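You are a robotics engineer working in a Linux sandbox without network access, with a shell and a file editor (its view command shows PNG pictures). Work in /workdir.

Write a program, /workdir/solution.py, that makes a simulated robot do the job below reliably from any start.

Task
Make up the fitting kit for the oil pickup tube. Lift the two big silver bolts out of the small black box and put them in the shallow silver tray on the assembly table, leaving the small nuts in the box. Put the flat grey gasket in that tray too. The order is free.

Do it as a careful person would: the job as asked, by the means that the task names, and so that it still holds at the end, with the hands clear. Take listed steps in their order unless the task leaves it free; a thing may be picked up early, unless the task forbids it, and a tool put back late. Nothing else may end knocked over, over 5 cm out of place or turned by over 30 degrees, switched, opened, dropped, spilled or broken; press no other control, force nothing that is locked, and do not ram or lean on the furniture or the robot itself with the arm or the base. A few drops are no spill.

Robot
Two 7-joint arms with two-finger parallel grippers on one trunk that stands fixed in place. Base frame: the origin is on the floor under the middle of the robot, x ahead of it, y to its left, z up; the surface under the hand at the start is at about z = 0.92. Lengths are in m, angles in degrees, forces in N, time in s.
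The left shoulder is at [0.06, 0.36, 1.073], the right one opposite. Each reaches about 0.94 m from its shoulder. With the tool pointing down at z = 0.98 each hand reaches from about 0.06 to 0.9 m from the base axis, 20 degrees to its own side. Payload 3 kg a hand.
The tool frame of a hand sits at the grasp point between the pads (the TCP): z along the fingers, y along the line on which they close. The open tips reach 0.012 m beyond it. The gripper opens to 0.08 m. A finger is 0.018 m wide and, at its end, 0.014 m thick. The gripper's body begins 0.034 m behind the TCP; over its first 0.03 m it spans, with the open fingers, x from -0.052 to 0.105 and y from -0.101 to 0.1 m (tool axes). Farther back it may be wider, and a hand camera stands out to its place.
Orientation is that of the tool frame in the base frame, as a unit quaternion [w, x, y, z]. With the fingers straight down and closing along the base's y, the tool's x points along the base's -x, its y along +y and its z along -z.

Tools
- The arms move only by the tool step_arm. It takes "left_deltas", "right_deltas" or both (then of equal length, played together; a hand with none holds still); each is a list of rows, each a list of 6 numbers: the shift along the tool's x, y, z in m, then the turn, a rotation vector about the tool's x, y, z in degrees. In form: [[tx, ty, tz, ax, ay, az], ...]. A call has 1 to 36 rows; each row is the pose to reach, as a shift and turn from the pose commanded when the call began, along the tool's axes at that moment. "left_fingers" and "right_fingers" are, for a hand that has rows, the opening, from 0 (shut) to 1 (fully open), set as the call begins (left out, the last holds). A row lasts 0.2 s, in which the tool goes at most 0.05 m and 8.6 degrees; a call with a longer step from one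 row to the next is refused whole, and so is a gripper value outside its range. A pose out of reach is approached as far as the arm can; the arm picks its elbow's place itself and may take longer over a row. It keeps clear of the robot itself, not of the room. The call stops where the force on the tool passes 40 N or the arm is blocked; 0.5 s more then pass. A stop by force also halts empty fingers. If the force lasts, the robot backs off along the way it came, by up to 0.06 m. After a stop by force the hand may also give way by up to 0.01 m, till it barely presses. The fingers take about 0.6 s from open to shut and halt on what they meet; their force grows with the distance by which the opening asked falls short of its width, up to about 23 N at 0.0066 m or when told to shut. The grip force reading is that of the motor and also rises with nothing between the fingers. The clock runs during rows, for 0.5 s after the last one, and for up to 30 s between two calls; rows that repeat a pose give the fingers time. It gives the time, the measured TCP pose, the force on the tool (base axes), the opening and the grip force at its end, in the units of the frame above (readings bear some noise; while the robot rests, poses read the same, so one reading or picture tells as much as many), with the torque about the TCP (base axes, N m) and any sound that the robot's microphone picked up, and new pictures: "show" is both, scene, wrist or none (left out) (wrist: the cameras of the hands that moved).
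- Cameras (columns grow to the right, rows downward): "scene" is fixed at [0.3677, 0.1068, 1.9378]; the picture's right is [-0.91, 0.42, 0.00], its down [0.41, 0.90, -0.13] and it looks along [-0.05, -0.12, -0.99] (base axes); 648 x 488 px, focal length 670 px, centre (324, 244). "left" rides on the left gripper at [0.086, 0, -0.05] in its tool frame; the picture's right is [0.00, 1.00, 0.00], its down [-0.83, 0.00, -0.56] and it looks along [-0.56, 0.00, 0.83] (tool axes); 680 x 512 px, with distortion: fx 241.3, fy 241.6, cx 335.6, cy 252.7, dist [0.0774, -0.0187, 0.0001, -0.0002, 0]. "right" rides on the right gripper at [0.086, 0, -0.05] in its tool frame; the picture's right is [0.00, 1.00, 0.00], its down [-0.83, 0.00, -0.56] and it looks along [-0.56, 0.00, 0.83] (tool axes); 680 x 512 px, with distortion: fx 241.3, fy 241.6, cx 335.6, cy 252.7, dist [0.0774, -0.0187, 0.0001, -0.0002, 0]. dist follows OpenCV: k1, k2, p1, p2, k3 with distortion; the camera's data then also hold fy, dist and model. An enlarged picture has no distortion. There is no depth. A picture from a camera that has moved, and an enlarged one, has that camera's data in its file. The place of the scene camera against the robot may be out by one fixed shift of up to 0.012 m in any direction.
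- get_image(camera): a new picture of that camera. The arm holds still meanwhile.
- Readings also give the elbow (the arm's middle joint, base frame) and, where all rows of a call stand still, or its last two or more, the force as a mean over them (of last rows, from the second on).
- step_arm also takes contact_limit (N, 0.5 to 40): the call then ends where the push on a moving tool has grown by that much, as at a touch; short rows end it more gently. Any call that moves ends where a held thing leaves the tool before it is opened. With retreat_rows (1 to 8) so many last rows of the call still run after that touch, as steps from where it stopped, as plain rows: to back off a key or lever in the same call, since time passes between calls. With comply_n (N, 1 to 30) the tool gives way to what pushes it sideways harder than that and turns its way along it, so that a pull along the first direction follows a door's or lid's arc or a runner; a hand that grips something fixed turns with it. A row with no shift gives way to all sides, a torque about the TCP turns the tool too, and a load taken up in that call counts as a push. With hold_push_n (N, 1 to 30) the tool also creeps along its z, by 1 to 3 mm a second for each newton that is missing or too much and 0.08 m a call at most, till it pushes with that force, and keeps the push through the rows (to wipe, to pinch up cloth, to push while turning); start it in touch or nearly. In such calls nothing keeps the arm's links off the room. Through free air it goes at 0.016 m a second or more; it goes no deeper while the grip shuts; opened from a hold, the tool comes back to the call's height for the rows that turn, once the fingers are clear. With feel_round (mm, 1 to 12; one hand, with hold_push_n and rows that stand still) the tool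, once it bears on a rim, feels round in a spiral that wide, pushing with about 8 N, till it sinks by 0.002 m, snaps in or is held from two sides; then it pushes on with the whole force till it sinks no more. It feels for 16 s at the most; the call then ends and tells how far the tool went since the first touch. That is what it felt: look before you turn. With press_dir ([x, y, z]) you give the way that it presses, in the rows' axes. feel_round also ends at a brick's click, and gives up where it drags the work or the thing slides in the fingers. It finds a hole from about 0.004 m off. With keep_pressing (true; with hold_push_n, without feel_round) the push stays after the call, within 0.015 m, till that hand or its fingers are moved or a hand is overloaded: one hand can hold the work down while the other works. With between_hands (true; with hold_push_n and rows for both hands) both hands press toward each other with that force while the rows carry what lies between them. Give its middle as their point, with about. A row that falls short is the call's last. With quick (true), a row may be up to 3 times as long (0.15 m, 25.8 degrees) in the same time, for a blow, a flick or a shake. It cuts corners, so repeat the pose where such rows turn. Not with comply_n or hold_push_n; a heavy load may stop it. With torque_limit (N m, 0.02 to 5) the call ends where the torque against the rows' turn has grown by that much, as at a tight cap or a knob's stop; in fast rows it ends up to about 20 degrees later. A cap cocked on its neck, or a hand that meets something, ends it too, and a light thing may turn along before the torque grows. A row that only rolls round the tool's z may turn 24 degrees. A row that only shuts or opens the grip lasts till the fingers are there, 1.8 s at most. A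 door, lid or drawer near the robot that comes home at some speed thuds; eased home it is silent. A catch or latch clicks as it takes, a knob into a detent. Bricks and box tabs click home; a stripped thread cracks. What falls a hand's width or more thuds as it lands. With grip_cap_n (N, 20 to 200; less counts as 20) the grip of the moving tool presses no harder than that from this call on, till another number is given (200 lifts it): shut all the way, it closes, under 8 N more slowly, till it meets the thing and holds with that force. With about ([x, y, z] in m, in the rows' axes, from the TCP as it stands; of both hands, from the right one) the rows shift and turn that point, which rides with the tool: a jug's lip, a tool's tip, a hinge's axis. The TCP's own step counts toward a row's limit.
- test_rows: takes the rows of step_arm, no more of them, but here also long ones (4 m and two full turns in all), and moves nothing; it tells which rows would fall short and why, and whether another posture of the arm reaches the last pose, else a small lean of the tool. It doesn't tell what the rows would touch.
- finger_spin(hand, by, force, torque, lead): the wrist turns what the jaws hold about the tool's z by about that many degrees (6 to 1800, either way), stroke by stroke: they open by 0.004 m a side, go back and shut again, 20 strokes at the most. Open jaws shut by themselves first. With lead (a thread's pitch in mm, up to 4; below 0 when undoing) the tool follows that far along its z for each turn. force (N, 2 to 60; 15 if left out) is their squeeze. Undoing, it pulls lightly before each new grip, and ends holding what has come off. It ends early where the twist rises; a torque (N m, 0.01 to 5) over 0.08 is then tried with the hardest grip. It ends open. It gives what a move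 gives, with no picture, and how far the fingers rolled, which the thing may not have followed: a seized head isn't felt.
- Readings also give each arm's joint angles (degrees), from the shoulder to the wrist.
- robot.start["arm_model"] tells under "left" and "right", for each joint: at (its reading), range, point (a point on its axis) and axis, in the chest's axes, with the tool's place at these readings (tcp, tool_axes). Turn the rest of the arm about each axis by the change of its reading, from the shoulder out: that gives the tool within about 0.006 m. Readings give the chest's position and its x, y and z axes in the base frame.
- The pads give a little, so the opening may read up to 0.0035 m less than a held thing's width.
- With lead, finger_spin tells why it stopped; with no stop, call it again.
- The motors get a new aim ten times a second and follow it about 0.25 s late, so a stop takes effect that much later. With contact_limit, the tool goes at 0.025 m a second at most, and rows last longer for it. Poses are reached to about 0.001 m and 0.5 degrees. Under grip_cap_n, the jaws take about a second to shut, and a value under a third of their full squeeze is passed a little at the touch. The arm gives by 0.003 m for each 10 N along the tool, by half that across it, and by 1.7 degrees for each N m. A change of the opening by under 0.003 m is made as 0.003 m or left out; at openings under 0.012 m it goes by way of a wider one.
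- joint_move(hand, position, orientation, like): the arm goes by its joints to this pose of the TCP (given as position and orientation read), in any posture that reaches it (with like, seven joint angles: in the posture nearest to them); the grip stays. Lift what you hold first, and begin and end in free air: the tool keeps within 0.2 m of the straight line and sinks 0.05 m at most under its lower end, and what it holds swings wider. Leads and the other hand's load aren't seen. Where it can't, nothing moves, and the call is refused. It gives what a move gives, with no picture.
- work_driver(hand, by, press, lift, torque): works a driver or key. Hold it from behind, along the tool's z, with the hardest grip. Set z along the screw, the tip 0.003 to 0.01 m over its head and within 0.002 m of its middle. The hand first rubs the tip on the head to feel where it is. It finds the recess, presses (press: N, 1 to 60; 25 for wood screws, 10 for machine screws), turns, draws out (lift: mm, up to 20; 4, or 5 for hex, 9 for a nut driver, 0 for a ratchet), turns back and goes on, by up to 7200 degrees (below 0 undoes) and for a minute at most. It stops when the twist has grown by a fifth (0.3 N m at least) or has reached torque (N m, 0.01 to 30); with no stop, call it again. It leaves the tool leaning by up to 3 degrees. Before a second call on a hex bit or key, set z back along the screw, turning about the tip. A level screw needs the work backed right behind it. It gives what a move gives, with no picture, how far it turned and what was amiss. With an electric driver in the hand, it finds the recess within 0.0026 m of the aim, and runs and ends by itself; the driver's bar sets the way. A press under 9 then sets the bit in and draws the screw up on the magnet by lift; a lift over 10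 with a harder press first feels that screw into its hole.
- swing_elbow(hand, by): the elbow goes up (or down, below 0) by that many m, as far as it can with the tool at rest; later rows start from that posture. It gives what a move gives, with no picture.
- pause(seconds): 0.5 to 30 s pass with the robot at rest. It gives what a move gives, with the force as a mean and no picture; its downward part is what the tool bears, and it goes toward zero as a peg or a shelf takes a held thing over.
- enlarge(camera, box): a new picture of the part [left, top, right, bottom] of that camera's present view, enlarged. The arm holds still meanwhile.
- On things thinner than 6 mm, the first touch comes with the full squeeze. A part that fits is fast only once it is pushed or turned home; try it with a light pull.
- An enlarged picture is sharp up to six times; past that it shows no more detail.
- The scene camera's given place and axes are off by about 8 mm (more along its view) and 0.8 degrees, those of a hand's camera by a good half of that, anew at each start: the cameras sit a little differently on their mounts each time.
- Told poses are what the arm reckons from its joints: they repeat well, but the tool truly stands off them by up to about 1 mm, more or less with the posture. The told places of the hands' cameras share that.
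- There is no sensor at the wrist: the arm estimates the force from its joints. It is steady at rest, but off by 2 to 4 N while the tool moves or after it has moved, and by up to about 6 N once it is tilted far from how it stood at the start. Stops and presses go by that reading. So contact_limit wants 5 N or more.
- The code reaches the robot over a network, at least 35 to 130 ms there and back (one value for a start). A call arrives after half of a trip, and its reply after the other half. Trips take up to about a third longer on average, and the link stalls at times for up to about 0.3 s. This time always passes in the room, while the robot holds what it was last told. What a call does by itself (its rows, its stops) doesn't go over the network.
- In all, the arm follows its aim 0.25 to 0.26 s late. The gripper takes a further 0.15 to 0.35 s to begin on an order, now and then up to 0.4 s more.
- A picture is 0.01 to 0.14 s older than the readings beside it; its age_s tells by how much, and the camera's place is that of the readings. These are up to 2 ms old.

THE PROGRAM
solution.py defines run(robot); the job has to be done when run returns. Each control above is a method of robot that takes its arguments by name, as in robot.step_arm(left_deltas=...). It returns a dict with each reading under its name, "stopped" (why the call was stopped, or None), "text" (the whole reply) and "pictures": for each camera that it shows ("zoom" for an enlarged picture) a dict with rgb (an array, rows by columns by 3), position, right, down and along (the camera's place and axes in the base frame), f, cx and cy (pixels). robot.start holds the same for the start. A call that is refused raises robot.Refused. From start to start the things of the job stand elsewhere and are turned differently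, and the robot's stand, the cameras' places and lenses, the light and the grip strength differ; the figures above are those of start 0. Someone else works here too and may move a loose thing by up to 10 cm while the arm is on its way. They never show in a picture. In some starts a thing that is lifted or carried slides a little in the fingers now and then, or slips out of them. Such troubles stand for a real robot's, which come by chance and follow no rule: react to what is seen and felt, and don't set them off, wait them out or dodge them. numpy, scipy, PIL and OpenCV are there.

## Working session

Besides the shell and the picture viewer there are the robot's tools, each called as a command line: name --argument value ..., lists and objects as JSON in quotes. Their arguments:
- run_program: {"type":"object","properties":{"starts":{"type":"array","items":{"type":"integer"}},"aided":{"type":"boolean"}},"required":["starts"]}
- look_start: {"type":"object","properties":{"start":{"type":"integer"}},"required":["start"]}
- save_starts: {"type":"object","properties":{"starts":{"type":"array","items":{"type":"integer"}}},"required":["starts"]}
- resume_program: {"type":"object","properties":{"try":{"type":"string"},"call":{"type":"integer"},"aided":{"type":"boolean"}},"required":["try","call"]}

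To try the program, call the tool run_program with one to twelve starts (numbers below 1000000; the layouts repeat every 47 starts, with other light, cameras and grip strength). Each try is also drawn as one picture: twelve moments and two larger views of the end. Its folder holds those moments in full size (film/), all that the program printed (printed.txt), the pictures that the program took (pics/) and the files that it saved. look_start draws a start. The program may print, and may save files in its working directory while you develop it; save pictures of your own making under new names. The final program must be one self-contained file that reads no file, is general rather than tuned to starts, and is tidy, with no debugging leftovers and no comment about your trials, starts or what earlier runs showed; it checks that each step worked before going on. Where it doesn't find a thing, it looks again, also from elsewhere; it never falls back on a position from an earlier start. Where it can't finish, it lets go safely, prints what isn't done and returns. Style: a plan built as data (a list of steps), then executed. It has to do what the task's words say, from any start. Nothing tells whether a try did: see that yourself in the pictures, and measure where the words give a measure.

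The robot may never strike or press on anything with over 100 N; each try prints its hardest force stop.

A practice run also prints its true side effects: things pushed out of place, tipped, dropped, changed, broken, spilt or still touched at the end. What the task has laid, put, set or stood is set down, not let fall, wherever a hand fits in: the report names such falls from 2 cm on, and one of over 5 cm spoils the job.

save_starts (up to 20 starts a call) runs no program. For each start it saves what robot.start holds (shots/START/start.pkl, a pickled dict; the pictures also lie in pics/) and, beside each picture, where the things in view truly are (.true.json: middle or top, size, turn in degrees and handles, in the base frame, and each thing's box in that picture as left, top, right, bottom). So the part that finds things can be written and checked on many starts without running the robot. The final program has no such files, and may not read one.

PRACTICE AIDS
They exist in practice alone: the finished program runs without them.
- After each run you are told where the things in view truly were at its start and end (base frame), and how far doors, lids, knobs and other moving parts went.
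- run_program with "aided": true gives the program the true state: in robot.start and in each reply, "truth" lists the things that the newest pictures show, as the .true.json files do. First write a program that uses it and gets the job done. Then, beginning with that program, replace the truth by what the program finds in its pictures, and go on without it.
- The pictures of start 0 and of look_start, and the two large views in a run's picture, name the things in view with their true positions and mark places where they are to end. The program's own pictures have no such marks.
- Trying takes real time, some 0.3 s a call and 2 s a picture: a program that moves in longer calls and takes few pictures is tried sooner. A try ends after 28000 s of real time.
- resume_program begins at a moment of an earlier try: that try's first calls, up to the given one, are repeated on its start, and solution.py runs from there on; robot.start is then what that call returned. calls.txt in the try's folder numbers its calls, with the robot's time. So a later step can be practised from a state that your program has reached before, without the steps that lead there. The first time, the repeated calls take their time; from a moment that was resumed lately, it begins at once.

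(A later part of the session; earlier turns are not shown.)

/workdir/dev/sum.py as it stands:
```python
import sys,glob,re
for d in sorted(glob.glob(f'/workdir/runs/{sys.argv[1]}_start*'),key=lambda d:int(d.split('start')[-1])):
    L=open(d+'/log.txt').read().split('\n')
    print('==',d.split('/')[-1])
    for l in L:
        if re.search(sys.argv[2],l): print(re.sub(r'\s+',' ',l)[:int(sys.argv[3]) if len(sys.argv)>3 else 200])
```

run_program --starts '[28,1,9,12,19,27,31,8]' --aided true

```text
start 28: the program ran to its end; ended at 334 s after 199 calls; force stops 0; side effects: none; picture: runs/015_start28/film.png
truly, at the start (base frame, m): flange bolt middle [0.465, -0.03, 0.947], turned -90.0 degrees; parts tray middle [0.608, 0.192, 0.935], turned 44.0 degrees; flange bolt middle [0.415, 0.03, 0.947], turned -90.0 degrees; flange gasket middle [0.696, -0.201, 0.921], turned -179.0 degrees; nut middle [0.405, -0.035, 0.928], turned -90.0 degrees; nut middle [0.475, 0.035, 0.928], turned -90.0 degrees; nut middle [0.44, 0.0, 0.928], turned -90.0 degrees; parts tray middle [0.44, 0.0, 0.947], turned -90.0 degrees; sponge middle [0.635, 0.5, 0.936]; dead blow mallet middle [0.834, 0.433, 0.951], turned -89.0 degrees; seal bag middle [0.781, 0.094, 0.923], turned -90.0 degrees; piston middle [0.72, 0.62, 0.972], turned -70.0 degrees; lid middle [1.035, 0.293, 1.118], turned -115.0 degrees; empty plastic bag middle [0.756, 0.012, 0.925], its own corners [[0.711, 0.058, 0.938], [0.687, 0.03, 0.923], [0.796, -0.044, 0.92], [0.825, -0.006, 0.922]], 71% lying open
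truly, at the end (base frame, m): flange bolt middle [0.664, 0.207, 0.947], turned -47.0 degrees; parts tray middle [0.609, 0.191, 0.935], turned 44.0 degrees; flange bolt middle [0.589, 0.138, 0.947], turned -91.0 degrees; flange gasket middle [0.606, 0.193, 0.925], turned 44.0 degrees; nut middle [0.405, -0.035, 0.928], turned -90.0 degrees; nut middle [0.475, 0.035, 0.928], turned -90.0 degrees; nut middle [0.44, 0.0, 0.928], turned -90.0 degrees; sponge middle [0.635, 0.5, 0.936]; fuel injector middle [0.625, 0.73, 0.995], turned -90.0 degrees; piston middle [0.72, 0.62, 0.972], turned -70.0 degrees
put the gasket in the tray: the gasket slipped out of the fingers

start 1: the program ran to its end; ended at 203 s after 121 calls; force stops 0; side effects: none; picture: runs/015_start1/film.png
truly, at the start (base frame, m): flange bolt middle [0.415, -0.03, 0.947], turned -90.0 degrees; parts tray middle [0.561, 0.193, 0.935], turned 120.0 degrees; flange bolt middle [0.365, 0.03, 0.947], turned -90.0 degrees; flange gasket middle [0.671, -0.139, 0.921], turned 145.0 degrees; nut middle [0.355, -0.035, 0.928], turned -90.0 degrees; nut middle [0.39, 0.0, 0.928], turned -90.0 degrees; sponge middle [0.585, 0.5, 0.936]; parts tray middle [0.39, 0.0, 0.947], turned -90.0 degrees; empty plastic bag middle [0.706, 0.012, 0.925], its own corners [[0.661, 0.058, 0.938], [0.637, 0.03, 0.923], [0.746, -0.044, 0.92], [0.775, -0.006, 0.922]], 71% lying open; oil pickup tube middle [0.845, -0.073, 0.938], turned -90.0 degrees; dead blow mallet middle [0.784, 0.433, 0.951], turned -89.0 degrees; seal bag middle [0.731, 0.094, 0.923], turned -90.0 degrees; long flange bolt middle [0.928, -0.149, 0.945], turned -56.0 degrees; long flange bolt middle [0.929, -0.133, 0.945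], turned -67.0 degrees; long flange bolt middle [0.93, -0.117, 0.945], turned -81.0 degrees
truly, at the end (base frame, m): flange bolt middle [0.516, 0.225, 0.947], turned -106.0 degrees; parts tray middle [0.561, 0.193, 0.935], turned 120.0 degrees; flange bolt middle [0.564, 0.138, 0.947], turned -102.0 degrees; flange gasket middle [0.562, 0.195, 0.925], turned -61.0 degrees; nut middle [0.355, -0.035, 0.928], turned -90.0 degrees; nut middle [0.39, 0.0, 0.928], turned -90.0 degrees; sponge middle [0.585, 0.5, 0.936]; fuel injector middle [0.575, 0.73, 0.995], turned -90.0 degrees; piston middle [0.67, 0.62, 0.972], turned -70.0 degrees; tappet middle [0.657, 0.71, 0.947], turned -90.0 degrees

start 9: the program ran to its end; ended at 183 s after 117 calls; force stops 0; side effects: none; picture: runs/015_start9/film.png
truly, at the start (base frame, m): flange bolt middle [0.365, -0.03, 0.947], turned -90.0 degrees; parts tray middle [0.535, -0.171, 0.935], turned -118.0 degrees; flange bolt middle [0.315, 0.03, 0.947], turned -90.0 degrees; flange gasket middle [0.683, -0.147, 0.921], turned -129.0 degrees; nut middle [0.305, -0.035, 0.928], turned -90.0 degrees; nut middle [0.375, 0.035, 0.928], turned -90.0 degrees; nut middle [0.34, 0.0, 0.928], turned -90.0 degrees; empty plastic bag middle [0.656, 0.012, 0.925], its own corners [[0.611, 0.058, 0.938], [0.587, 0.03, 0.923], [0.696, -0.044, 0.92], [0.725, -0.006, 0.922]], 71% lying open; seal bag middle [0.681, 0.094, 0.923], turned -90.0 degrees; parts tray middle [0.34, 0.0, 0.947], turned -90.0 degrees; oil pickup tube middle [0.795, -0.073, 0.938], turned -90.0 degrees; dead blow mallet middle [0.734, 0.433, 0.951], turned -89.0 degrees; long flange bolt middle [0.881, -0.084, 0.945], turned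 -37.0 degrees
truly, at the end (base frame, m): flange bolt middle [0.537, -0.116, 0.947], turned -93.0 degrees; parts tray middle [0.535, -0.17, 0.935], turned -118.0 degrees; flange bolt middle [0.49, -0.203, 0.947], turned -67.0 degrees; flange gasket middle [0.535, -0.171, 0.925], turned 62.0 degrees; nut middle [0.305, -0.035, 0.928], turned -90.0 degrees; nut middle [0.375, 0.035, 0.928], turned -90.0 degrees; nut middle [0.34, 0.0, 0.928], turned -90.0 degrees; sponge middle [0.535, 0.5, 0.936]; piston middle [0.62, 0.62, 0.972], turned -70.0 degrees

start 12: the program ran to its end; ended at 193 s after 123 calls; force stops 0; side effects: none; picture: runs/015_start12/film.png
truly, at the start (base frame, m): flange bolt middle [0.415, 0.02, 0.947], turned -90.0 degrees; parts tray middle [0.545, 0.116, 0.935], turned -80.0 degrees; flange bolt middle [0.365, 0.08, 0.947], turned -90.0 degrees; flange gasket middle [0.722, -0.151, 0.921], turned 139.0 degrees; nut middle [0.355, 0.015, 0.928], turned -90.0 degrees; nut middle [0.425, 0.085, 0.928], turned -90.0 degrees; nut middle [0.39, 0.05, 0.928], turned -90.0 degrees; parts tray middle [0.39, 0.05, 0.947], turned -90.0 degrees; seal bag middle [0.731, 0.144, 0.923], turned -90.0 degrees; sponge middle [0.585, 0.55, 0.936]; empty plastic bag middle [0.706, 0.062, 0.925], its own corners [[0.661, 0.108, 0.938], [0.637, 0.08, 0.923], [0.746, 0.006, 0.92], [0.775, 0.044, 0.922]], 71% lying open; dead blow mallet middle [0.784, 0.483, 0.951], turned -89.0 degrees; oil pickup tube middle [0.845, -0.023, 0.938], turned -90.0 degrees
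truly, at the end (base frame, m): flange bolt middle [0.576, 0.081, 0.947], turned -94.0 degrees; parts tray middle [0.545, 0.116, 0.935], turned -80.0 degrees; flange bolt middle [0.558, 0.172, 0.947], turned -85.0 degrees; flange gasket middle [0.537, 0.116, 0.925], turned -89.0 degrees; nut middle [0.355, 0.015, 0.928], turned -90.0 degrees; nut middle [0.425, 0.085, 0.928], turned -90.0 degrees; nut middle [0.39, 0.05, 0.928], turned -90.0 degrees; sponge middle [0.585, 0.55, 0.936]; piston middle [0.67, 0.67, 0.972], turned -70.0 degrees; fuel injector middle [0.575, 0.78, 0.995], turned -90.0 degrees

start 19: the program ran to its end; ended at 155 s after 105 calls; force stops 0; side effects: none; picture: runs/015_start19/film.png
truly, at the start (base frame, m): flange bolt middle [0.365, -0.08, 0.947], turned -90.0 degrees; parts tray middle [0.548, -0.165, 0.935], turned 51.0 degrees; flange bolt middle [0.315, -0.02, 0.947], turned -90.0 degrees; flange gasket middle [0.677, -0.243, 0.921], turned -91.0 degrees; nut middle [0.305, -0.085, 0.928], turned -90.0 degrees; nut middle [0.375, -0.015, 0.928], turned -90.0 degrees; nut middle [0.34, -0.05, 0.928], turned -90.0 degrees; parts tray middle [0.34, -0.05, 0.947], turned -90.0 degrees; seal bag middle [0.681, 0.044, 0.923], turned -90.0 degrees; empty plastic bag middle [0.656, -0.038, 0.925], its own corners [[0.611, 0.008, 0.938], [0.587, -0.02, 0.923], [0.696, -0.094, 0.92], [0.725, -0.056, 0.922]], 71% lying open; dead blow mallet middle [0.734, 0.383, 0.951], turned -89.0 degrees; sponge middle [0.535, 0.45, 0.936]
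truly, at the end (base frame, m): flange bolt middle [0.599, -0.143, 0.947], turned -62.0 degrees; parts tray middle [0.549, -0.166, 0.935], turned 51.0 degrees; flange bolt middle [0.561, -0.111, 0.947], turned -84.0 degrees; flange gasket middle [0.545, -0.166, 0.925], turned 51.0 degrees; nut middle [0.305, -0.085, 0.928], turned -90.0 degrees; nut middle [0.375, -0.015, 0.928], turned -90.0 degrees; nut middle [0.34, -0.05, 0.928], turned -90.0 degrees; sponge middle [0.535, 0.45, 0.936]; piston middle [0.62, 0.57, 0.972], turned -70.0 degrees

start 27: the program ran to its end; ended at 474 s after 304 calls; force stops 1, the hardest at 40 N; side effects: pickup tube tipped; long bolt was pushed out of place; table tray was pushed out of place; pickup tube was pushed out of place; long bolt was pushed out of place; tube gasket was dropped, not set down; picture: runs/015_start27/film.png
truly, at the start (base frame, m): flange bolt middle [0.415, -0.08, 0.947], turned -90.0 degrees; parts tray middle [0.462, -0.225, 0.935], turned 134.0 degrees; flange bolt middle [0.365, -0.02, 0.947], turned -90.0 degrees; flange gasket middle [0.627, -0.25, 0.921], turned -94.0 degrees; nut middle [0.355, -0.085, 0.928], turned -90.0 degrees; nut middle [0.425, -0.015, 0.928], turned -90.0 degrees; nut middle [0.39, -0.05, 0.928], turned -90.0 degrees; parts tray middle [0.39, -0.05, 0.947], turned -90.0 degrees; seal bag middle [0.731, 0.044, 0.923], turned -90.0 degrees; empty plastic bag middle [0.706, -0.038, 0.925], its own corners [[0.661, 0.008, 0.938], [0.637, -0.02, 0.923], [0.746, -0.094, 0.92], [0.775, -0.056, 0.922]], 71% lying open
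truly, at the end (base frame, m): flange bolt middle [0.83, -0.255, 0.947], turned -110.0 degrees; parts tray middle [0.845, -0.254, 0.935], turned 92.0 degrees; flange bolt middle [0.831, -0.294, 0.947], turned -93.0 degrees; flange gasket middle [0.381, -0.051, 0.933], turned 150.0 degrees; nut middle [0.355, -0.085, 0.928], turned -90.0 degrees; nut middle [0.425, -0.015, 0.928], turned -90.0 degrees; nut middle [0.39, -0.05, 0.928], turned -90.0 degrees; sponge middle [0.585, 0.45, 0.936]; piston middle [0.67, 0.57, 0.972], turned -70.0 degrees
put the gasket in the tray: the gasket slipped out of the fingers
put the gasket in the tray: the right hand stopped: stopped in row 19 (right hand): the force on the tool passed its limit at 40 N (the readings are from after the stop); the commanded pose is now the measured one
put the gasket in the tray: the gasket is no longer where it was
put the gasket in the tray: the gasket slipped out of the fingers
Not done: put the gasket in the tray
check the kit: the gasket met something on its way down into the tray
check the kit: the gasket met something on its way down into the tray
check the kit: the gasket met something on its way down into the tray
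check the kit: the gasket slipped out of the fingers
Not done: check the kit

start 31: the program ran to its end; ended at 192 s after 126 calls; force stops 0; side effects: none; picture: runs/015_start31/film.png
truly, at the start (base frame, m): flange bolt middle [0.465, 0.02, 0.947], turned -90.0 degrees; parts tray middle [0.544, -0.141, 0.935], turned -170.0 degrees; flange bolt middle [0.415, 0.08, 0.947], turned -90.0 degrees; flange gasket middle [0.656, 0.013, 0.921], turned -79.0 degrees; nut middle [0.405, 0.015, 0.928], turned -90.0 degrees; nut middle [0.475, 0.085, 0.928], turned -90.0 degrees; nut middle [0.44, 0.05, 0.928], turned -90.0 degrees; parts tray middle [0.44, 0.05, 0.947], turned -90.0 degrees; seal bag middle [0.781, 0.144, 0.923], turned -90.0 degrees; empty plastic bag middle [0.756, 0.062, 0.925], its own corners [[0.711, 0.108, 0.938], [0.687, 0.08, 0.923], [0.796, 0.006, 0.92], [0.825, 0.044, 0.922]], 71% lying open
truly, at the end (base frame, m): flange bolt middle [0.587, -0.107, 0.947], turned -109.0 degrees; parts tray middle [0.544, -0.139, 0.935], turned -170.0 degrees; flange bolt middle [0.598, -0.155, 0.947], turned -90.0 degrees; flange gasket middle [0.539, -0.143, 0.925], turned 10.0 degrees; nut middle [0.405, 0.015, 0.928], turned -90.0 degrees; nut middle [0.475, 0.085, 0.928], turned -90.0 degrees; nut middle [0.44, 0.05, 0.928], turned -90.0 degrees; sponge middle [0.635, 0.55, 0.936]
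put the gasket in the tray: the gasket is no longer where it was

start 8: the program ran to its end; ended at 181 s after 118 calls; force stops 0; side effects: none; picture: runs/015_start8/film.png
truly, at the start (base frame, m): flange bolt middle [0.465, -0.03, 0.947], turned -90.0 degrees; parts tray middle [0.544, -0.15, 0.935], turned 7.0 degrees; flange bolt middle [0.415, 0.03, 0.947], turned -90.0 degrees; flange gasket middle [0.768, -0.098, 0.921], turned -76.0 degrees; nut middle [0.405, -0.035, 0.928], turned -90.0 degrees; nut middle [0.475, 0.035, 0.928], turned -90.0 degrees; nut middle [0.44, 0.0, 0.928], turned -90.0 degrees; parts tray middle [0.44, 0.0, 0.947], turned -90.0 degrees; empty plastic bag middle [0.756, 0.012, 0.925], its own corners [[0.711, 0.058, 0.938], [0.687, 0.03, 0.923], [0.796, -0.044, 0.92], [0.825, -0.006, 0.922]], 71% lying open; seal bag middle [0.781, 0.094, 0.923], turned -90.0 degrees
truly, at the end (base frame, m): flange bolt middle [0.595, -0.17, 0.947], turned -83.0 degrees; parts tray middle [0.544, -0.151, 0.935], turned 7.0 degrees; flange bolt middle [0.492, -0.134, 0.947], turned -83.0 degrees; flange gasket middle [0.544, -0.151, 0.925], turned 8.0 degrees; nut middle [0.405, -0.035, 0.928], turned -90.0 degrees; nut middle [0.475, 0.035, 0.928], turned -90.0 degrees; nut middle [0.44, 0.0, 0.928], turned -90.0 degrees; sponge middle [0.635, 0.5, 0.936]; piston middle [0.72, 0.62, 0.972], turned -70.0 degrees
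calibrate the hand cameras: the left camera doesn't show the fingers clearly
```

```bash
cd /workdir/dev; sed -n '14,150p' ../runs/015_start27/log.txt | sed -E 's/B\[[^ ]* //g; s/ +/ /g; s/stopped in row.*/STOP/; s/merit 0.0000//g' | cut -c1-210
```

```text
 > inspect box [ 0.3865 -0.0475 0.92 ] = [[0.389,-0.0515,0.92]/90/0:0.49] (15.5s)
8 14.8 r 5 [0.436, -0.2278, 1.0907] j7 -6.1 F [0.2, 2.0, 1.4] w 0.08 0.0 
9 PIC 4 right G[0.627,-0.25,0.921]/-94/0 T[0.462,-0.225,0.935]/134/0 X[0.39,-0.05,0.947]/-90/0
 > candidates tray [pic4] [ 0.452 -0.2225 0.92 ] 0.075 = [[0.4605,-0.227,0.92]/133/0:0.49 [0.5165,-0.158,0.92]/147/0:0.18 [0.513,-0.2805,0.92]/134/0:0.12 [0.405,-0.1475,0.92]/1/0:0.12] (0.5s)
 > inspect tray [ 0.452 -0.2225 0.92 ] = [[0.4605,-0.227,0.92]/133/0:0.49] (7.5s)
10 17.2 r 6 [0.6556, -0.2462, 1.0906] j7 1.2 F [0.6, 1.1, 2.0] w 0.08 0.2 
11 PIC 5 right G[0.627,-0.25,0.921]/-94/0 T[0.462,-0.225,0.935]/134/0
 > candidates gasket [pic5] [ 0.6225 -0.2523 0.92 ] 0.075 = [[0.6256,-0.2516,0.92]/87/0:0.65 [0.5875,-0.2807,0.92]/170/0:0.11 [0.5693,-0.3111,0.92]/-1/0:0.10] (0.3s)
 > inspect gasket [ 0.6225 -0.2523 0.92 ] = [[0.6256,-0.2516,0.92]/87/0:0.65] (7.7s)
12 19.2 r 5 [0.5113, -0.2059, 1.1987] j7 12.6 F [0.3, 0.7, 0.9] w 0.08 0.1 
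13 PIC 6 right G[0.627,-0.25,0.921]/-94/0 T[0.462,-0.225,0.935]/134/0 X[0.39,-0.05,0.947]/-90/0
14 20.5 r 3 [0.5062, -0.1076, 1.1999] j7 24.1 F [0.8, 1.3, -0.7] w 0.08 0.1 
15 PIC 7 right G[0.627,-0.25,0.921]/-94/0 T[0.462,-0.225,0.935]/134/0 X[0.39,-0.05,0.947]/-90/0
 > table_edge [pic6 pic7] [ 0.6256 -0.2516 0.92 ] = [0.5856,-0.2933,0.92]/-0/0:0.61 (1.4s)
 > overhang_stance right [0.6256,-0.2516,0.92]/87/0:0.65 [0.5856,-0.2933,0.92]/-0/0:0.61 = None (0.0s)
 > slide_route right = [[ 0.6256 -0.2516 0.9337] yaw -3 open 0.038  [ 0.6279 -0.2576 0.9337] yaw -0 open 0.038  [ 0.6279 -0.2576 0.9337] yaw -0 open 0.038  [ 0.6277 -0.2876 0.9337] yaw -0 open 0.038 ] (3.8s)
16 26.8 r 7 [0.6267, -0.251, 1.03] j7 15.3 F [0.4, 1.4, -0.5] w 0.08 0.1 
17 29.8 r 6 [0.6263, -0.2509, 1.0298] j7 15.3 F [0.2, 1.2, 0.9] w 0.0382 0.1 
18 31.3 r 4 [0.6255, -0.2514, 0.9757] j7 16.7 F [0.3, 0.4, 3.0] w 0.0382 0.0 
19 PIC 8 right G[0.627,-0.25,0.921]/-94/0 T[0.462,-0.225,0.935]/134/0 X[0.39,-0.05,0.947]/-90/0
 > confirm gasket pic8 = True [0.6256,-0.251,0.92]/86/0:0.73 (0.3s)
20 33.7 r 8 c [0.6254, -0.2511, 0.9387] j7 17.6 F [0.1, 0.3, 2.2] w 0.0382 0.1 
21 35.8 r 7 c [0.6265, -0.2516, 0.9332] j7 18.0 F [0.6, -0.5, 2.9] w 0.0382 0.1 STOP
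22 37.0 r 3 [0.6267, -0.2511, 0.9331] j7 18.2 F [-1.7, -0.8, 10.5] w 0.0384 0.3 
23 37.8 r 1 [0.6275, -0.2572, 0.9329] j7 14.0 F [-0.5, 1.9, 10.2] w 0.0386 0.7 
24 38.6 r 1 [0.6277, -0.2576, 0.9329] j7 13.4 F [-1.0, 1.7, 10.2] w 0.0386 1.0 
25 40.0 r 4 [0.6279, -0.2853, 0.933] j7 10.5 F [1.3, 2.5, 8.5] w 0.0383 0.0 
 > overhang_stance right [0.627,-0.2848,0.92]/90/0:0.00 [0.6254,-0.2919,0.92]/-0/0:0.63 = [ 0.627 -0.3091 0.9215] yaw -90 open 0.050 merit 0.0050 (0.0s)
 > overhang_stance right [0.627,-0.2848,0.92]/90/0:0.00 [0.6254,-0.2919,0.92]/-0/0:0.63 = [ 0.627 -0.3091 0.9215] yaw -90 open 0.050 merit 0.0050 (0.0s)
26 42.0 r 7 [0.6277, -0.2858, 1.0261] j7 9.0 F [0.6, 1.7, 0.6] w 0.0382 0.1 
27 45.2 r 12 [0.6272, -0.3098, 1.0304] j7 96.5 F [-0.2, 0.6, 1.5] w 0.0382 0.0 
28 47.4 r 6 [0.6268, -0.3095, 1.0301] j7 96.4 F [-0.4, 0.6, 1.7] w 0.0502 0.0 
29 48.8 r 4 [0.6267, -0.309, 0.9746] j7 96.0 F [0.2, 1.0, 0.2] w 0.0502 0.1 
30 PIC 9 right G[0.629,-0.282,0.921]/-91/0 T[0.462,-0.225,0.935]/134/0 X[0.39,-0.05,0.947]/-90/0
 > confirm gasket pic9 = True [0.6291,-0.2824,0.92]/89/0:0.59 (0.3s)
 > overhang_stance right [0.6291,-0.2824,0.92]/89/0:0.59 [0.629,-0.2917,0.92]/-0/0:0.77 = [ 0.6288 -0.309 0.9215] yaw -91 open 0.050 merit 0.0050 (0.0s)
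31 50.1 r 2 [0.6291, -0.3089, 0.971] j7 96.3 F [-0.1, 1.2, 0.9] w 0.0502 0.2 
32 52.7 r 10 c [0.6286, -0.3087, 0.9215] j7 97.6 F [-0.3, 0.6, 1.6] w 0.0502 0.2 
33 55.1 r 6 [0.6283, -0.3087, 0.9213] j7 97.6 F [-0.2, 0.7, 1.5] w 0.0365 18.5 
34 56.1 r 2 [0.6282, -0.3086, 0.9373] j7 97.4 F [0.4, 0.4, 0.3] w 0.0365 19.0 
35 57.4 r 3 [0.6288, -0.2787, 0.9378] j7 100.0 F [0.2, 1.1, 1.4] w 0.0365 18.7 
 > leaving_stance right = [ 0.4786 -0.2461 0.9362] yaw -47 open 0.044 merit 0.0051 (1.5s)
36 59.1 r 3 [0.6287, -0.2791, 0.9705] j7 100.2 F [-0.4, -0.5, 1.3] w 0.0365 18.2 
37 61.4 r 8 [0.4605, -0.2267, 0.9691] j7 62.6 F [2.3, 0.6, 0.8] w 0.0365 18.2 
38 PIC 10 right G[0.442,-0.208,0.969]/-46/0 T[0.462,-0.225,0.935]/134/0 X[0.39,-0.05,0.947]/-90/0
 > watch_load pic10 = [0.026,-0.0003,0.0012]/-180/179:0.64 (1.2s)
 > confirm tray pic10 = False [0.4605,-0.227,0.92]/133/0:0.49 (0.2s)
39 63.9 r 5 [0.4598, -0.2269, 1.0304] j7 62.0 F [-0.2, 1.7, 0.1] w 0.0365 18.6 
40 65.5 r 9 [0.4517, -0.2305, 1.0655] j7 25.2 F [-0.2, 0.8, 0.4] w 0.029 0.0 STOP
41 67.3 r 6 [0.4516, -0.2305, 1.0654] j7 25.2 F [-1.0, 0.8, 0.7] w 0.0 5.4 
42 69.5 r 6 [0.4516, -0.2305, 1.0654] j7 25.2 F [-0.9, 0.8, 0.7] w 0.02 0.0 
PRINT put the gasket in the tray: the gasket slipped out of the fingers
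43 70.9 r 4 [0.4572, -0.2147, 1.0903] j7 -0.9 F [0.3, -1.1, 1.1] w 0.02 0.1 
44 PIC 11 right G[0.308,-0.191,0.921]/-27/0 T[0.462,-0.225,0.935]/134/0 X[0.39,-0.05,0.947]/-90/0
 > candidates gasket [pic11] [ 0.4256 -0.2265 1.0642] 0.075 = [[0.3647,-0.1831,0.92]/44/0:0.20 [0.4956,-0.2129,0.924]/123/0:0.19 [0.3948,-0.1544,0.92]/44/0:0.19 [0.4774,-0.1632,0.92]/131/0:0.18] (0.3s)
 > inspect gasket [ 0.4256 -0.2265 1.0642] = [] (6.6s)
45 72.1 r 1 [0.4443, -0.2327, 1.0897] j7 0.0 F [-0.4, 0.5, 0.9] w 0.02 0.0 
46 PIC 12 right G[0.308,-0.191,0.921]/-27/0 T[0.462,-0.225,0.935]/134/0 X[0.39,-0.05,0.947]/-90/0
 > candidates tray [pic12] [ 0.4605 -0.227 0.92 ] 0.075 = [[0.461,-0.2265,0.92]/133/0:0.49 [0.517,-0.157,0.92]/148/0:0.16] (0.8s)
 > inspect tray [ 0.4605 -0.227 0.92 ] = [[0.461,-0.2265,0.92]/133/0:0.49] (6.0s)
47 73.7 r 2 [0.4926, -0.2162, 1.0902] j7 -0.4 F [-0.5, 0.7, 0.8] w 0.02 0.1 
48 PIC 13 right G[0.308,-0.191,0.921]/-27/0 T[0.462,-0.225,0.935]/134/0 X[0.39,-0.05,0.947]/-90/0
 > candidates gasket [pic13] [ 0.461 -0.2265 0.92 ] 0.075 = [[0.4915,-0.1863,0.924]/133/0:0.19 [0.39,-0.1642,0.92]/19/0:0.19 [0.5233,-0.2195,0.924]/135/0:0.17 [0.5016,-0.2846,0.924]/51/0:0.15] (0.3s)
 > inspect gasket [ 0.461 -0.2265 0.92 ] = [] (6.4s)
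49 75.5 r 4 [0.3651, -0.248, 1.1699] j7 -0.9 F [0.4, 1.2, 1.3] w 0.02 0.0 
50 PIC 14 right G[0.308,-0.191,0.921]/-27/0 T[0.462,-0.225,0.935]/134/0 X[0.39,-0.05,0.947]/-90/0
 > candidates gasket [pic14] [ 0.4256 -0.2265 1.0642] 0.160 = [[0.3063,-0.1926,0.92]/152/0:0.75 [0.3693,-0.1334,0.92]/0/0:0.29 [0.4099,-0.1047,0.924]/180/0:0.28 [0.3808,-0.1044,0.924]/-0/0:0.26] (0.3s)
51 77.1 r 3 [0.3337, -0.1747, 1.0897] j7 -4.4 F [-0.8, 0.0, 0.3] w 0.02 0.0 
52 PIC 15 right G[0.308,-0.191,0.921]/-27/0 T[0.462,-0.225,0.935]/134/0 X[0.39,-0.05,0.947]/-90/0
 > candidates gasket [pic15] [ 0.3063 -0.1926 0.92 ] 0.075 = [[0.3066,-0.1922,0.92]/152/0:0.63 [0.3444,-0.1345,0.92]/3/0:0.16 [0.2853,-0.25,0.92]/87/0:0.15] (0.3s)
 > inspect gasket [ 0.3063 -0.1926 0.92 ] = [[0.3066,-0.1922,0.92]/152/0:0.63] (6.7s)
53 79.2 r 6 [0.1615, -0.1868, 1.1993] j7 17.4 F [-0.1, -0.1, -0.2] w 0.02 0.0 
54 PIC 16 right G[0.308,-0.191,0.921]/-27/0 T[0.462,-0.225,0.935]/134/0 X[0.39,-0.05,0.947]/-90/0
55 80.5 r 3 [0.1276, -0.0917, 1.2009] j7 26.7 F [0.7, -0.2, 1.2] w 0.02 0.1 
56 PIC 17 right G[0.308,-0.191,0.921]/-27/0 T[0.462,-0.225,0.935]/134/0 X[0.39,-0.05,0.947]/-90/0
 > table_edge [pic16 pic17] [ 0.3066 -0.1922 0.92 ] = [0.2666,-0.294,0.92]/-0/0:0.33 (2.3s)
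 > overhang_stance right [0.3066,-0.1922,0.92]/152/0:0.63 [0.2666,-0.294,0.92]/-0/0:0.33 = None (0.0s)
 > slide_route right = [[ 0.3066 -0.1922 0.9337] yaw 62 open 0.038  [ 0.6738 -0.2084 0.9337] yaw 62 open 0.038  [ 0.6738 -0.2584 0.9337] yaw -0 open 0.038  [ 0.6738 -0.2884 0.9337] yaw -0 open 0.038 ] (3.0s)
57 86.6 r 7 [0.3062, -0.1907, 1.0293] j7 -31.6 F [-1.0, 0.8, 1.2] w 0.02 0.1 
58 88.6 r 6 [0.3062, -0.1908, 1.0291] j7 -31.3 F [-0.7, 0.8, 0.4] w 0.038 0.2 
59 90.0 r 4 [0.3069, -0.1922, 0.9745] j7 -31.5 F [1.7, 1.1, 0.4] w 0.038 0.1 
60 PIC 18 right G[0.308,-0.191,0.921]/-27/0 T[0.462,-0.225,0.935]/134/0 X[0.39,-0.05,0.947]/-90/0
 > confirm gasket pic18 = True [0.3066,-0.1924,0.92]/152/0:0.74 (0.2s)
61 92.5 r 8 c [0.3066, -0.1927, 0.939] j7 -31.1 F [1.1, 1.1, -0.5] w 0.038 0.0 
62 94.3 r 7 c [0.3068, -0.1924, 0.9335] j7 -31.6 F [-0.2, 0.9, 2.4] w 0.038 0.0 STOP
63 95.5 r 3 [0.3072, -0.1921, 0.9333] j7 -31.6 F [-2.9, -1.2, 12.1] w 0.038 0.2 
64 99.8 r 36 [0.4393, -0.1982, 0.9335] j7 -39.5 F [-0.9, -0.1, 1.5] w 0.038 0.1 STOP
PRINT put the gasket in the tray: the right hand stopped: STOP
65 101.8 r 7 [0.4396, -0.1978, 1.0296] j7 -39.5 F [0.2, 1.2, 0.5] w 0.038 0.0 
66 103.4 r 5 [0.4695, -0.1853, 1.0906] j7 -1.3 F [0.6, 0.8, 1.3] w 0.038 0.1 
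67 PIC 19 right G[0.432,-0.193,0.921]/-27/0 T[0.57,-0.243,0.935]/126/0 X[0.39,-0.05,0.947]/-90/0
 > candidates gasket [pic19] [ 0.4391 -0.1982 0.92 ] 0.075 = [[0.4304,-0.1958,0.924]/151/0:0.46 [0.3992,-0.1331,0.92]/-179/0:0.21] (0.3s)
 > inspect gasket [ 0.4391 -0.1982 0.92 ] = [[0.4304,-0.1958,0.924]/151/0:0.46] (12.9s)
68 105.7 r 6 [0.2964, -0.173, 1.1996] j7 15.6 F [2.5, 0.9, 1.0] w 0.038 0.0 
69 PIC 20 right G[0.432,-0.193,0.921]/-27/0 T[0.57,-0.243,0.935]/126/0 X[0.39,-0.05,0.947]/-90/0
70 107.0 r 3 [0.2737, -0.0752, 1.2002] j7 26.0 F [1.1, 0.0, 0.6] w 0.038 0.0 
71 PIC 21 right G[0.432,-0.193,0.921]/-27/0 T[0.57,-0.243,0.935]/126/0 X[0.39,-0.05,0.947]/-90/0
 > table_edge [pic20 pic21] [ 0.4304 -0.1958 0.924 ] = [0.3904,-0.2935,0.92]/-0/0:0.52 (2.6s)
 > overhang_stance right [0.4304,-0.1958,0.924]/151/0:0.46 [0.3904,-0.2935,0.92]/-0/0:0.52 = None (0.0s)
 > slide_route right = [[ 0.4304 -0.1958 0.9337] yaw 61 open 0.038  [ 0.7781 -0.2592 0.9337] yaw -0 open 0.038  [ 0.7781 -0.2592 0.9337] yaw -0 open 0.038  [ 0.7779 -0.2892 0.9337] yaw -0 open 0.038 ] (3.0s)
72 113.3 r 7 [0.4302, -0.1936, 1.0288] j7 -37.8 F [0.7, 1.7, 2.1] w 0.038 0.1 
73 115.0 r 6 [0.4305, -0.1938, 1.0287] j7 -37.5 F [0.4, 1.7, 2.1] w 0.038 0.1 
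74 116.5 r 4 [0.4302, -0.1962, 0.9752] j7 -37.7 F [0.2, -0.3, 0.6] w 0.038 0.1 
75 PIC 22 right G[0.432,-0.193,0.921]/-27/0 T[0.57,-0.243,0.935]/126/0 X[0.39,-0.05,0.947]/-90/0
 > confirm gasket pic22 = True [0.4309,-0.1982,0.924]/154/0:0.35 (0.2s)
76 119.1 r 8 c [0.4308, -0.1977, 0.9387] j7 -40.0 F [-0.3, 1.0, 2.3] w 0.038 0.2 
77 121.2 r 7 c [0.4312, -0.1982, 0.9335] j7 -40.5 F [0.5, 0.8, 2.2] w 0.038 0.1 STOP
78 122.3 r 3 [0.4315, -0.198, 0.9333] j7 -40.1 F [-2.4, -0.3, 10.8] w 0.0383 0.5 
79 130.2 r 36 [0.706, -0.2467, 0.9329] j7 -5.5 F [-6.1, 1.7, 12.1] w 0.038 0.1 
80 132.8 r 10 [0.7785, -0.2599, 0.933] j7 4.5 F [-3.3, 1.3, 8.7] w 0.0381 0.6 
81 133.7 r 1 [0.7786, -0.2599, 0.9331] j7 5.1 F [-0.8, 0.6, 7.4] w 0.038 0.4 
 > overhang_stance right [0.7785,-0.2596,0.92]/89/0:0.00 [0.3904,-0.2935,0.92]/-0/0:0.52 = None (0.0s)
 > slide_route right = [[ 0.7785 -0.2596 0.9337] yaw 179 open 0.038  [ 0.7781 -0.2592 0.9337] yaw 180 open 0.038  [ 0.7781 -0.2592 0.9337] yaw 180 open 0.038  [ 0.7779 -0.2892 0.9337] yaw 180 open 0.038 ] (3.0s
82 138.2 r 7 [0.7782, -0.259, 1.0276] j7 5.7 F [1.3, 1.0, 2.1] w 0.038 0.1 
83 143.0 r 21 [0.7793, -0.2595, 1.0296] j7 -147.2 F [0.8, 0.9, 1.8] w 0.038 0.1 
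84 144.2 r 3 [0.7779, -0.2597, 1.0303] j7 -165.9 F [0.3, 0.0, 1.6] w 0.038 0.0 
85 146.0 r 6 [0.778, -0.2596, 1.0305] j7 -165.7 F [0.3, 0.1, 1.5] w 0.038 0.1 
86 147.3 r 4 [0.7785, -0.26, 0.9746] j7 -165.0 F [0.2, 0.4, 1.7] w 0.038 0.1 
87 PIC 23 right G[0.762,-0.235,0.921]/-86/0 T[0.845,-0.254,0.935]/92/0
 > confirm gasket pic23 = False [0.7785,-0.2596,0.92]/89/0:0.00 (0.1s)
PRINT put the gasket in the tray: the gasket is no longer where it was
88 149.2 r 4 [0.7785, -0.2596, 1.0304] j7 -165.6 F [-0.4, 0.0, 1.8] w 0.038 0.1 
89 153.9 r 21 [0.7957, -0.2575, 1.0854] j7 -12.7 F [0.7, 0.1, 1.2] w 0.038 0.1 
90 155.0 r 2 [0.7971, -0.2568, 1.0901] j7 -1.5 F [-0.3, -1.2, 0.6] w 0.038 0.0 
91 PIC 24 right G[0.762,-0.235,0.921]/-86/0 T[0.845,-0.254,0.935]/92/0
 > candidates gasket [pic24] [ 0.7785 -0.2596 0.92 ] 0.075 = [[0.7607,-0.2362,0.92]/94/0:0.65 [0.837,-0.3265,0.92]/8/0:0.17] (0.2s)
 > inspect gasket [ 0.7785 -0.2596 0.92 ] = [[0.7607,-0.2362,0.92]/94/0:0.65] (24.9s)
92 156.9 r 5 [0.6436, -0.1932, 1.1984] j7 11.9 F [0.1, 0.5, 1.1] w 0.038 0.1 
93 PIC 25 right G[0.762,-0.235,0.921]/-86/0 T[0.845,-0.254,0.935]/92/0 X[0.39,-0.05,0.947]/-90/0
94 158.9 r 3 [0.6398, -0.0946, 1.2014] j7 20.9 F [-1.3, -0.3, -0.4] w 0.038 0.1 
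95 PIC 26 right G[0.762,-0.235,0.921]/-86/0 T[0.845,-0.254,0.935]/92/0 X[0.39,-0.05,0.947]/-90/0
 > table_edge [pic25 pic26] [ 0.7607 -0.2362 0.92 ] = [0.7207,-0.2935,0.92]/-0/0:0.41 (1.6s)
 > overhang_stance right [0.7607,-0.2362,0.92]/94/0:0.65 [0.7207,-0.2935,0.92]/-0/0:0.41 = None (0.0s)
 > slide_route right = [[ 0.7607 -0.2362 0.9337] yaw 4 open 0.038  [ 0.7332 -0.2575 0.9337] yaw -0 open 0.038  [ 0.7332 -0.2575 0.9337] yaw -0 open 0.038  [ 0.7331 -0.2875 0.9337] yaw -0 open 0.038 ] (2.4s)
96 165.8 r 7 [0.7599, -0.2352, 1.0298] j7 4.2 F [0.4, -0.3, 1.5] w 0.038 0.0 
97 167.6 r 6 [0.7599, -0.2353, 1.0299] j7 4.2 F [0.4, -0.2, 1.5] w 0.038 0.0 
98 169.0 r 4 [0.7611, -0.2355, 0.9751] j7 3.9 F [0.5, -0.5, 2.7] w 0.038 0.0 
```

View /workdir/runs/015_start27/film.png

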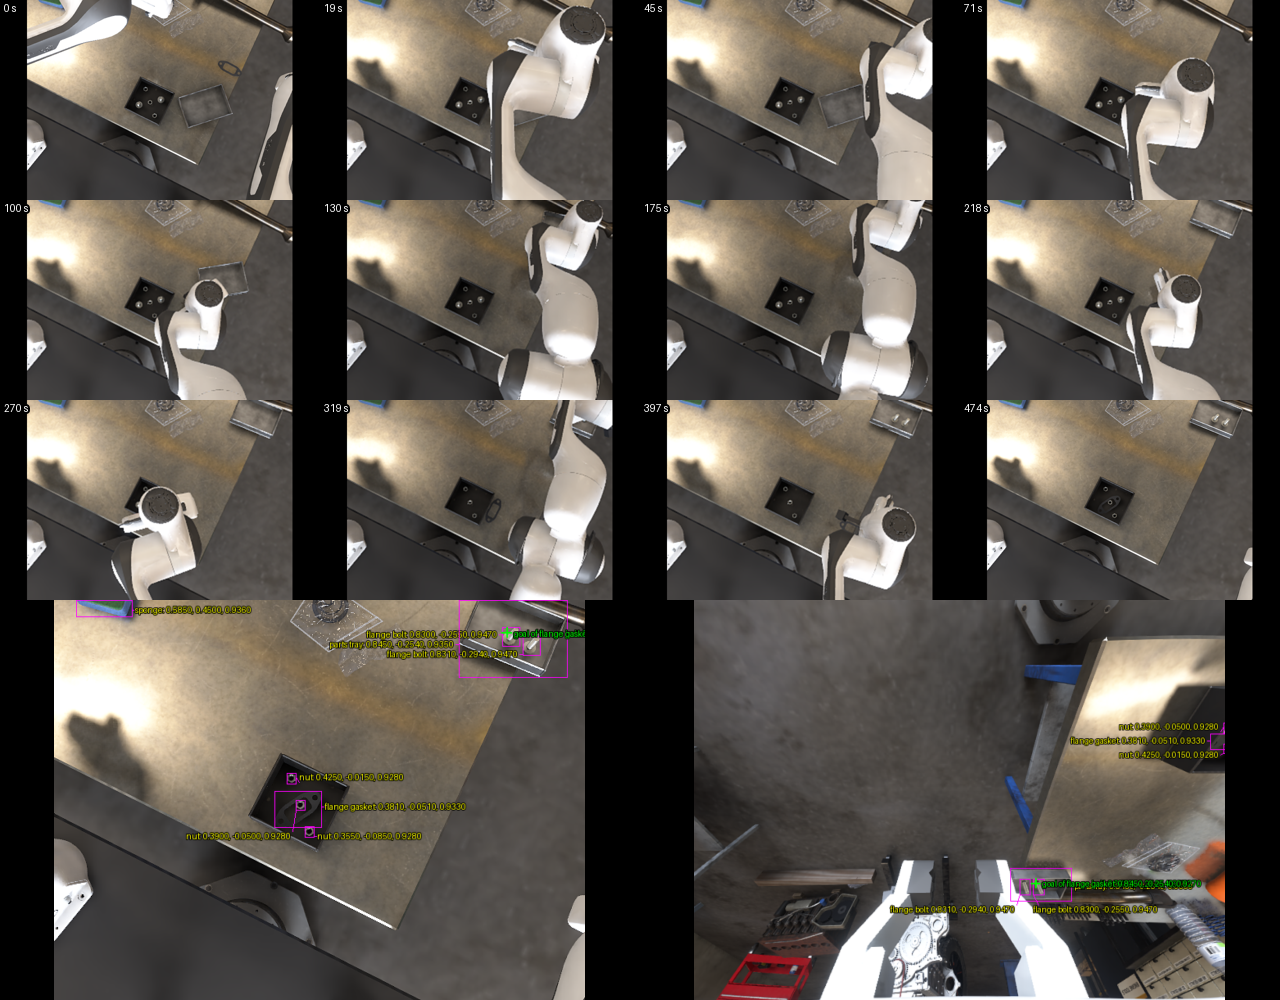

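```bash
cd /workdir/dev && for s in 27 28; do echo == $s; grep -B13 -A4 'PRINT.*slipped' ../runs/015_start$s/log.txt | sed -E 's/B\[[^ ]* //g; s/ +/ /g; s/merit 0.0000//g' | cut -c1-260 | grep -v 'candidates\|inspect'| tail -n +$([ $s = 27 ] && echo 17 || echo 1); done; python3 sum.py 015 'watch_load|confirm  tray' 100
```

```text
== 27
--
136 227.3 r 4 [0.5324, -0.2234, 1.0893] j7 4.0 F [-1.2, 0.1, 1.1] w 0.0348 20.0 
137 PIC 33 right G[0.503,-0.232,1.088]/18/1 T[0.845,-0.254,0.935]/92/0 X[0.39,-0.05,0.947]/-90/0
138 PIC 34 scene G[0.502,-0.232,1.088]/18/1 T[0.845,-0.254,0.935]/92/0 X[0.39,-0.05,0.947]/-90/0
139 230.6 r 7 [0.802, -0.2625, 1.0914] j7 -7.3 F [0.1, 0.2, -0.2] w 0.0343 18.4 
140 PIC 35 right G[0.77,-0.267,1.089]/11/1 T[0.845,-0.254,0.935]/92/0
141 233.3 r 13 [0.5787, -0.1478, 1.1474] j7 -4.9 F [0.5, 0.5, -0.1] w 0.0025 0.3 stopped in row 7 (right hand): the held thing left the tool; the commanded pose is now the measured one heard: thud
142 235.1 r 6 [0.5785, -0.1479, 1.1478] j7 -5.0 F [0.9, 0.6, 0.5] w 0.0 16.9 
143 237.1 r 6 [0.5785, -0.1479, 1.1478] j7 -5.0 F [0.8, 0.6, 0.4] w 0.02 0.0 
PRINT put the gasket in the tray: the gasket slipped out of the fingers
PRINT Not done: put the gasket in the tray
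144 239.1 r 6 [0.3822, -0.0578, 1.0899] j7 2.9 F [0.6, 0.7, 0.9] w 0.02 0.1 
145 PIC 36 right G[0.401,-0.136,0.921]/179/180 T[0.845,-0.254,0.935]/92/0 X[0.39,-0.05,0.947]/-90/0
--
296 PIC 80 right G[0.275,-0.216,1.089]/-146/180 T[0.845,-0.254,0.935]/92/0 X[0.39,-0.05,0.947]/-90/0
297 460.8 r 5 [0.2029, -0.044, 1.0906] j7 -16.8 F [-0.5, -0.3, 0.7] w 0.0324 19.1 
298 PIC 81 right G[0.188,-0.076,1.089]/-114/180 T[0.845,-0.254,0.935]/92/0 X[0.39,-0.05,0.947]/-90/0
299 462.8 r 5 [0.3696, -0.0411, 1.201] j7 -8.2 F [0.2, 0.2, 0.1] w 0.0323 18.7 
300 PIC 82 right G[0.345,-0.067,1.199]/-133/179 T[0.845,-0.254,0.935]/92/0 X[0.39,-0.05,0.947]/-90/0
301 465.5 r 8 [0.5244, 0.1191, 1.1104] j7 6.4 F [-0.9, 0.2, 0.5] w 0.0016 0.0 stopped in row 7 (right hand): the held thing left the tool; the commanded pose is now the measured one heard: thud
302 467.3 r 6 [0.5243, 0.119, 1.1104] j7 6.4 F [-0.6, 0.4, -0.4] w 0.0 19.4 
303 469.5 r 6 [0.5243, 0.119, 1.1104] j7 6.4 F [-0.6, 0.4, -0.5] w 0.02 0.1 
PRINT check the kit: the gasket slipped out of the fingers
PRINT Not done: check the kit
304 473.8 r 17 [0.3795, -0.5005, 1.2201] j7 -17.0 F [0.2, 1.8, 0.7] w 0.02 0.1 
== 28
 > confirm gasket pic13 = True [0.7083,-0.2306,0.92]/90/0:0.67 (0.4s)
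 > overhang_stance right [0.7083,-0.2306,0.92]/90/0:0.67 [0.7083,-0.2408,0.92]/-0/0:0.77 = [ 0.7085 -0.2584 0.9215] yaw -90 open 0.050 merit 0.0050 (0.0s)
68 122.2 r 2 [0.7088, -0.2577, 0.9715] j7 97.3 F [0.0, -1.0, 2.9] w 0.0503 0.1 
69 125.0 r 11 c [0.7083, -0.2582, 0.9211] j7 96.5 F [0.1, 0.1, 2.4] w 0.0503 0.1 
70 127.6 r 6 [0.7084, -0.2582, 0.9211] j7 96.5 F [0.2, 0.1, 2.2] w 0.0366 19.9 
71 128.7 r 2 [0.7081, -0.2584, 0.9375] j7 96.6 F [-0.7, 0.5, -0.3] w 0.0366 20.6 
72 129.8 r 3 [0.7079, -0.228, 0.9371] j7 99.9 F [0.8, -0.6, -0.3] w 0.0366 19.8 
 > leaving_stance right = [0.5881 0.1725 0.9362] yaw 224 open 0.045 merit 0.0024 (0.4s)
73 131.3 r 3 [0.7085, -0.2289, 0.9704] j7 99.5 F [-0.1, 1.4, 0.8] w 0.0358 16.7 
74 135.8 r 20 [0.6522, -0.0194, 0.97] j7 -32.0 F [0.1, 0.2, 0.2] w 0.0349 19.1 
75 137.1 r 20 [0.6451, 0.0034, 0.9704] j7 -46.5 F [0.9, -0.8, 2.0] w 0.0151 0.0 stopped in row 3 (right hand): the held thing left the tool; the commanded pose is now the measured one
76 138.8 r 6 [0.6452, 0.0036, 0.9703] j7 -46.6 F [0.9, -0.8, 2.1] w 0.0 20.4 
77 140.8 r 6 [0.6452, 0.0036, 0.9703] j7 -46.6 F [0.9, -0.7, 2.1] w 0.0199 0.0 
PRINT put the gasket in the tray: the gasket slipped out of the fingers
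78 142.2 r 4 [0.645, 0.0038, 1.0303] j7 -48.0 F [0.2, 0.5, -0.4] w 0.0199 0.1 
79 144.3 r 8 [0.6733, -0.0077, 1.0896] j7 4.9 F [1.0, 0.6, 0.5] w 0.0199 0.1 
80 PIC 14 right G[0.619,-0.13,0.921]/27/0 T[0.608,0.192,0.935]/44/0 X[0.44,0.0,0.947]/-90/0
== 015_start1
 > watch_load pic11 = [0.0267,-0.0019,0.0056]/-179/171:0.39 (1.0s)
 > confirm tray pic11 = True [0.5621,0.1951,0.92]/120/0:0.34 (0.5s)
 > watch_load pic17 = [0.0012,-0.0004,0.016]/-97/179:0.46 (1.2s)
 > confirm tray pic17 = True [0.5616,0.1932,0.92]/120/0:0.38 (0.2s)
 > watch_load pic23 = [0.0018,-0.0007,0.0155]/-52/179:0.49 (0.4s)
 > confirm tray pic23 = True [0.5614,0.1932,0.92]/120/0:0.40 (0.1s)
== 015_start8
 > watch_load pic12 = [0.0281,0.0,0.0013]/82/177:0.67 (1.2s)
 > confirm tray pic12 = True [0.5446,-0.1513,0.92]/7/0:0.35 (0.4s)
 > watch_load pic18 = [-0.0185,0.0011,0.0305]/-171/169:0.32 (0.7s)
 > confirm tray pic18 = True [0.5444,-0.152,0.92]/7/0:0.40 (0.2s)
 > watch_load pic24 = [-0.019,0.0006,0.0299]/-174/169:0.32 (0.6s)
 > confirm tray pic24 = True [0.5446,-0.152,0.92]/7/0:0.38 (0.1s)
== 015_start9
 > watch_load pic11 = [0.0278,-0.0005,0.0015]/-132/180:0.66 (0.9s)
 > confirm tray pic11 = True [0.5349,-0.1707,0.92]/62/0:0.36 (0.2s)
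 > watch_load pic17 = [-0.0198,0.0014,0.0199]/177/141:0.29 (0.5s)
 > confirm tray pic17 = True [0.5345,-0.17,0.92]/62/0:0.39 (0.2s)
 > watch_load pic23 = [-0.0142,0.0005,0.0241]/173/172:0.23 (0.8s)
 > confirm tray pic23 = True [0.535,-0.1706,0.92]/62/0:0.40 (0.2s)
== 015_start12
 > watch_load pic12 = [0.0325,-0.0031,0.0022]/-35/175:0.39 (0.7s)
 > confirm tray pic12 = True [0.5455,0.1144,0.92]/101/0:0.31 (0.2s)
 > watch_load pic18 = [-0.0196,-0.0012,0.0283]/175/171:0.32 (0.6s)
 > confirm tray pic18 = True [0.5451,0.1157,0.92]/101/0:0.41 (0.2s)
 > watch_load pic24 = [0.0004,0.0106,0.0119]/162/172:0.23 (0.8s)
 > confirm tray pic24 = True [0.5441,0.1181,0.92]/101/0:0.37 (0.2s)
== 015_start19
 > watch_load pic10 = [0.0325,0.0008,0.0014]/82/179:0.70 (0.7s)
 > confirm tray pic10 = True [0.5466,-0.1637,0.92]/51/0:0.37 (0.2s)
 > watch_load pic16 = [-0.0058,0.0106,0.0173]/169/152:0.21 (0.5s)
 > confirm tray pic16 = True [0.5485,-0.1646,0.92]/51/0:0.41 (0.2s)
 > watch_load pic22 = [-0.0059,0.0109,0.0175]/178/152:0.25 (0.6s)
 > confirm tray pic22 = True [0.5483,-0.1648,0.92]/51/0:0.40 (0.1s)
== 015_start27
 > watch_load pic10 = [0.026,-0.0003,0.0012]/-180/179:0.64 (1.2s)
 > confirm tray pic10 = False [0.4605,-0.227,0.92]/133/0:0.49 (0.2s)
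 > watch_load pic30 = [0.0271,-0.0,0.0022]/-124/179:0.71 (0.3s)
 > confirm tray pic30 = False [0.461,-0.2265,0.92]/133/0:0.49 (0.4s)
 > watch_load pic40 = [-0.0038,0.0097,0.0166]/146/154:0.21 (0.5s)
 > confirm tray pic40 = False [0.461,-0.2265,0.92]/133/0:0.49 (0.4s)
 > watch_load pic47 = [-0.0163,-0.0017,0.0208]/146/171:0.18 (0.5s)
 > confirm tray pic47 = True [0.8443,-0.2551,0.92]/92/0:0.36 (0.2s)
 > watch_load pic53 = [-0.0003,0.0,0.0177]/42/180:0.50 (0.8s)
 > confirm tray pic53 = True [0.8441,-0.255,0.92]/92/0:0.39 (0.2s)
 > watch_load pic68 = [0.0247,0.0003,0.0017]/137/179:0.59 (0.5s)
 > confirm tray pic68 = True [0.8444,-0.255,0.92]/92/0:0.33 (0.1s)
 > watch_load pic71 = [0.0304,0.0002,0.002]/-125/178:0.60 (0.4s)
 > confirm tray pic71 = True [0.8445,-0.255,0.92]/92/0:0.34 (0.2s)
 > watch_load pic74 = [0.0314,0.0002,0.0021]/111/178:0.63 (0.4s)
 > confirm tray pic74 = True [0.8439,-0.255,0.92]/92/0:0.32 (0.1s)
== 015_start28
 > watch_load pic24 = [0.0263,-0.0016,0.0002]/-19/179:0.51 (0.9s)
 > confirm tray pic24 = True [0.6079,0.193,0.92]/44/0:0.41 (0.2s)
 > watch_load pic30 = [0.0073,0.0088,0.0075]/132/176:0.22 (0.8s)
 > confirm tray pic30 = True [0.6106,0.189,0.92]/44/0:0.35 (0.2s)
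 > watch_load pic36 = [0.0117,0.003,0.0144]/25/151:0.27 (0.5s)
 > confirm tray pic36 = True [0.608,0.19,0.92]/44/0:0.39 (0.2s)
== 015_start31
 > watch_load pic15 = [0.0281,0.0005,0.0021]/95/178:0.66 (0.7s)
 > confirm tray pic15 = True [0.5418,-0.1431,0.92]/10/0:0.34 (0.2s)
 > watch_load pic21 = [-0.0149,0.0012,0.024]/168/170:0.26 (0.8s)
 > confirm tray pic21 = True [0.5418,-0.1401,0.92]/10/0:0.35 (0.2s)
 > watch_load pic27 = [-0.012,-0.0007,0.022]/-177/168:0.27 (0.5s)
 > confirm tray pic27 = True [0.5444,-0.1416,0.92]/10/0:0.34 (0.2s)
```

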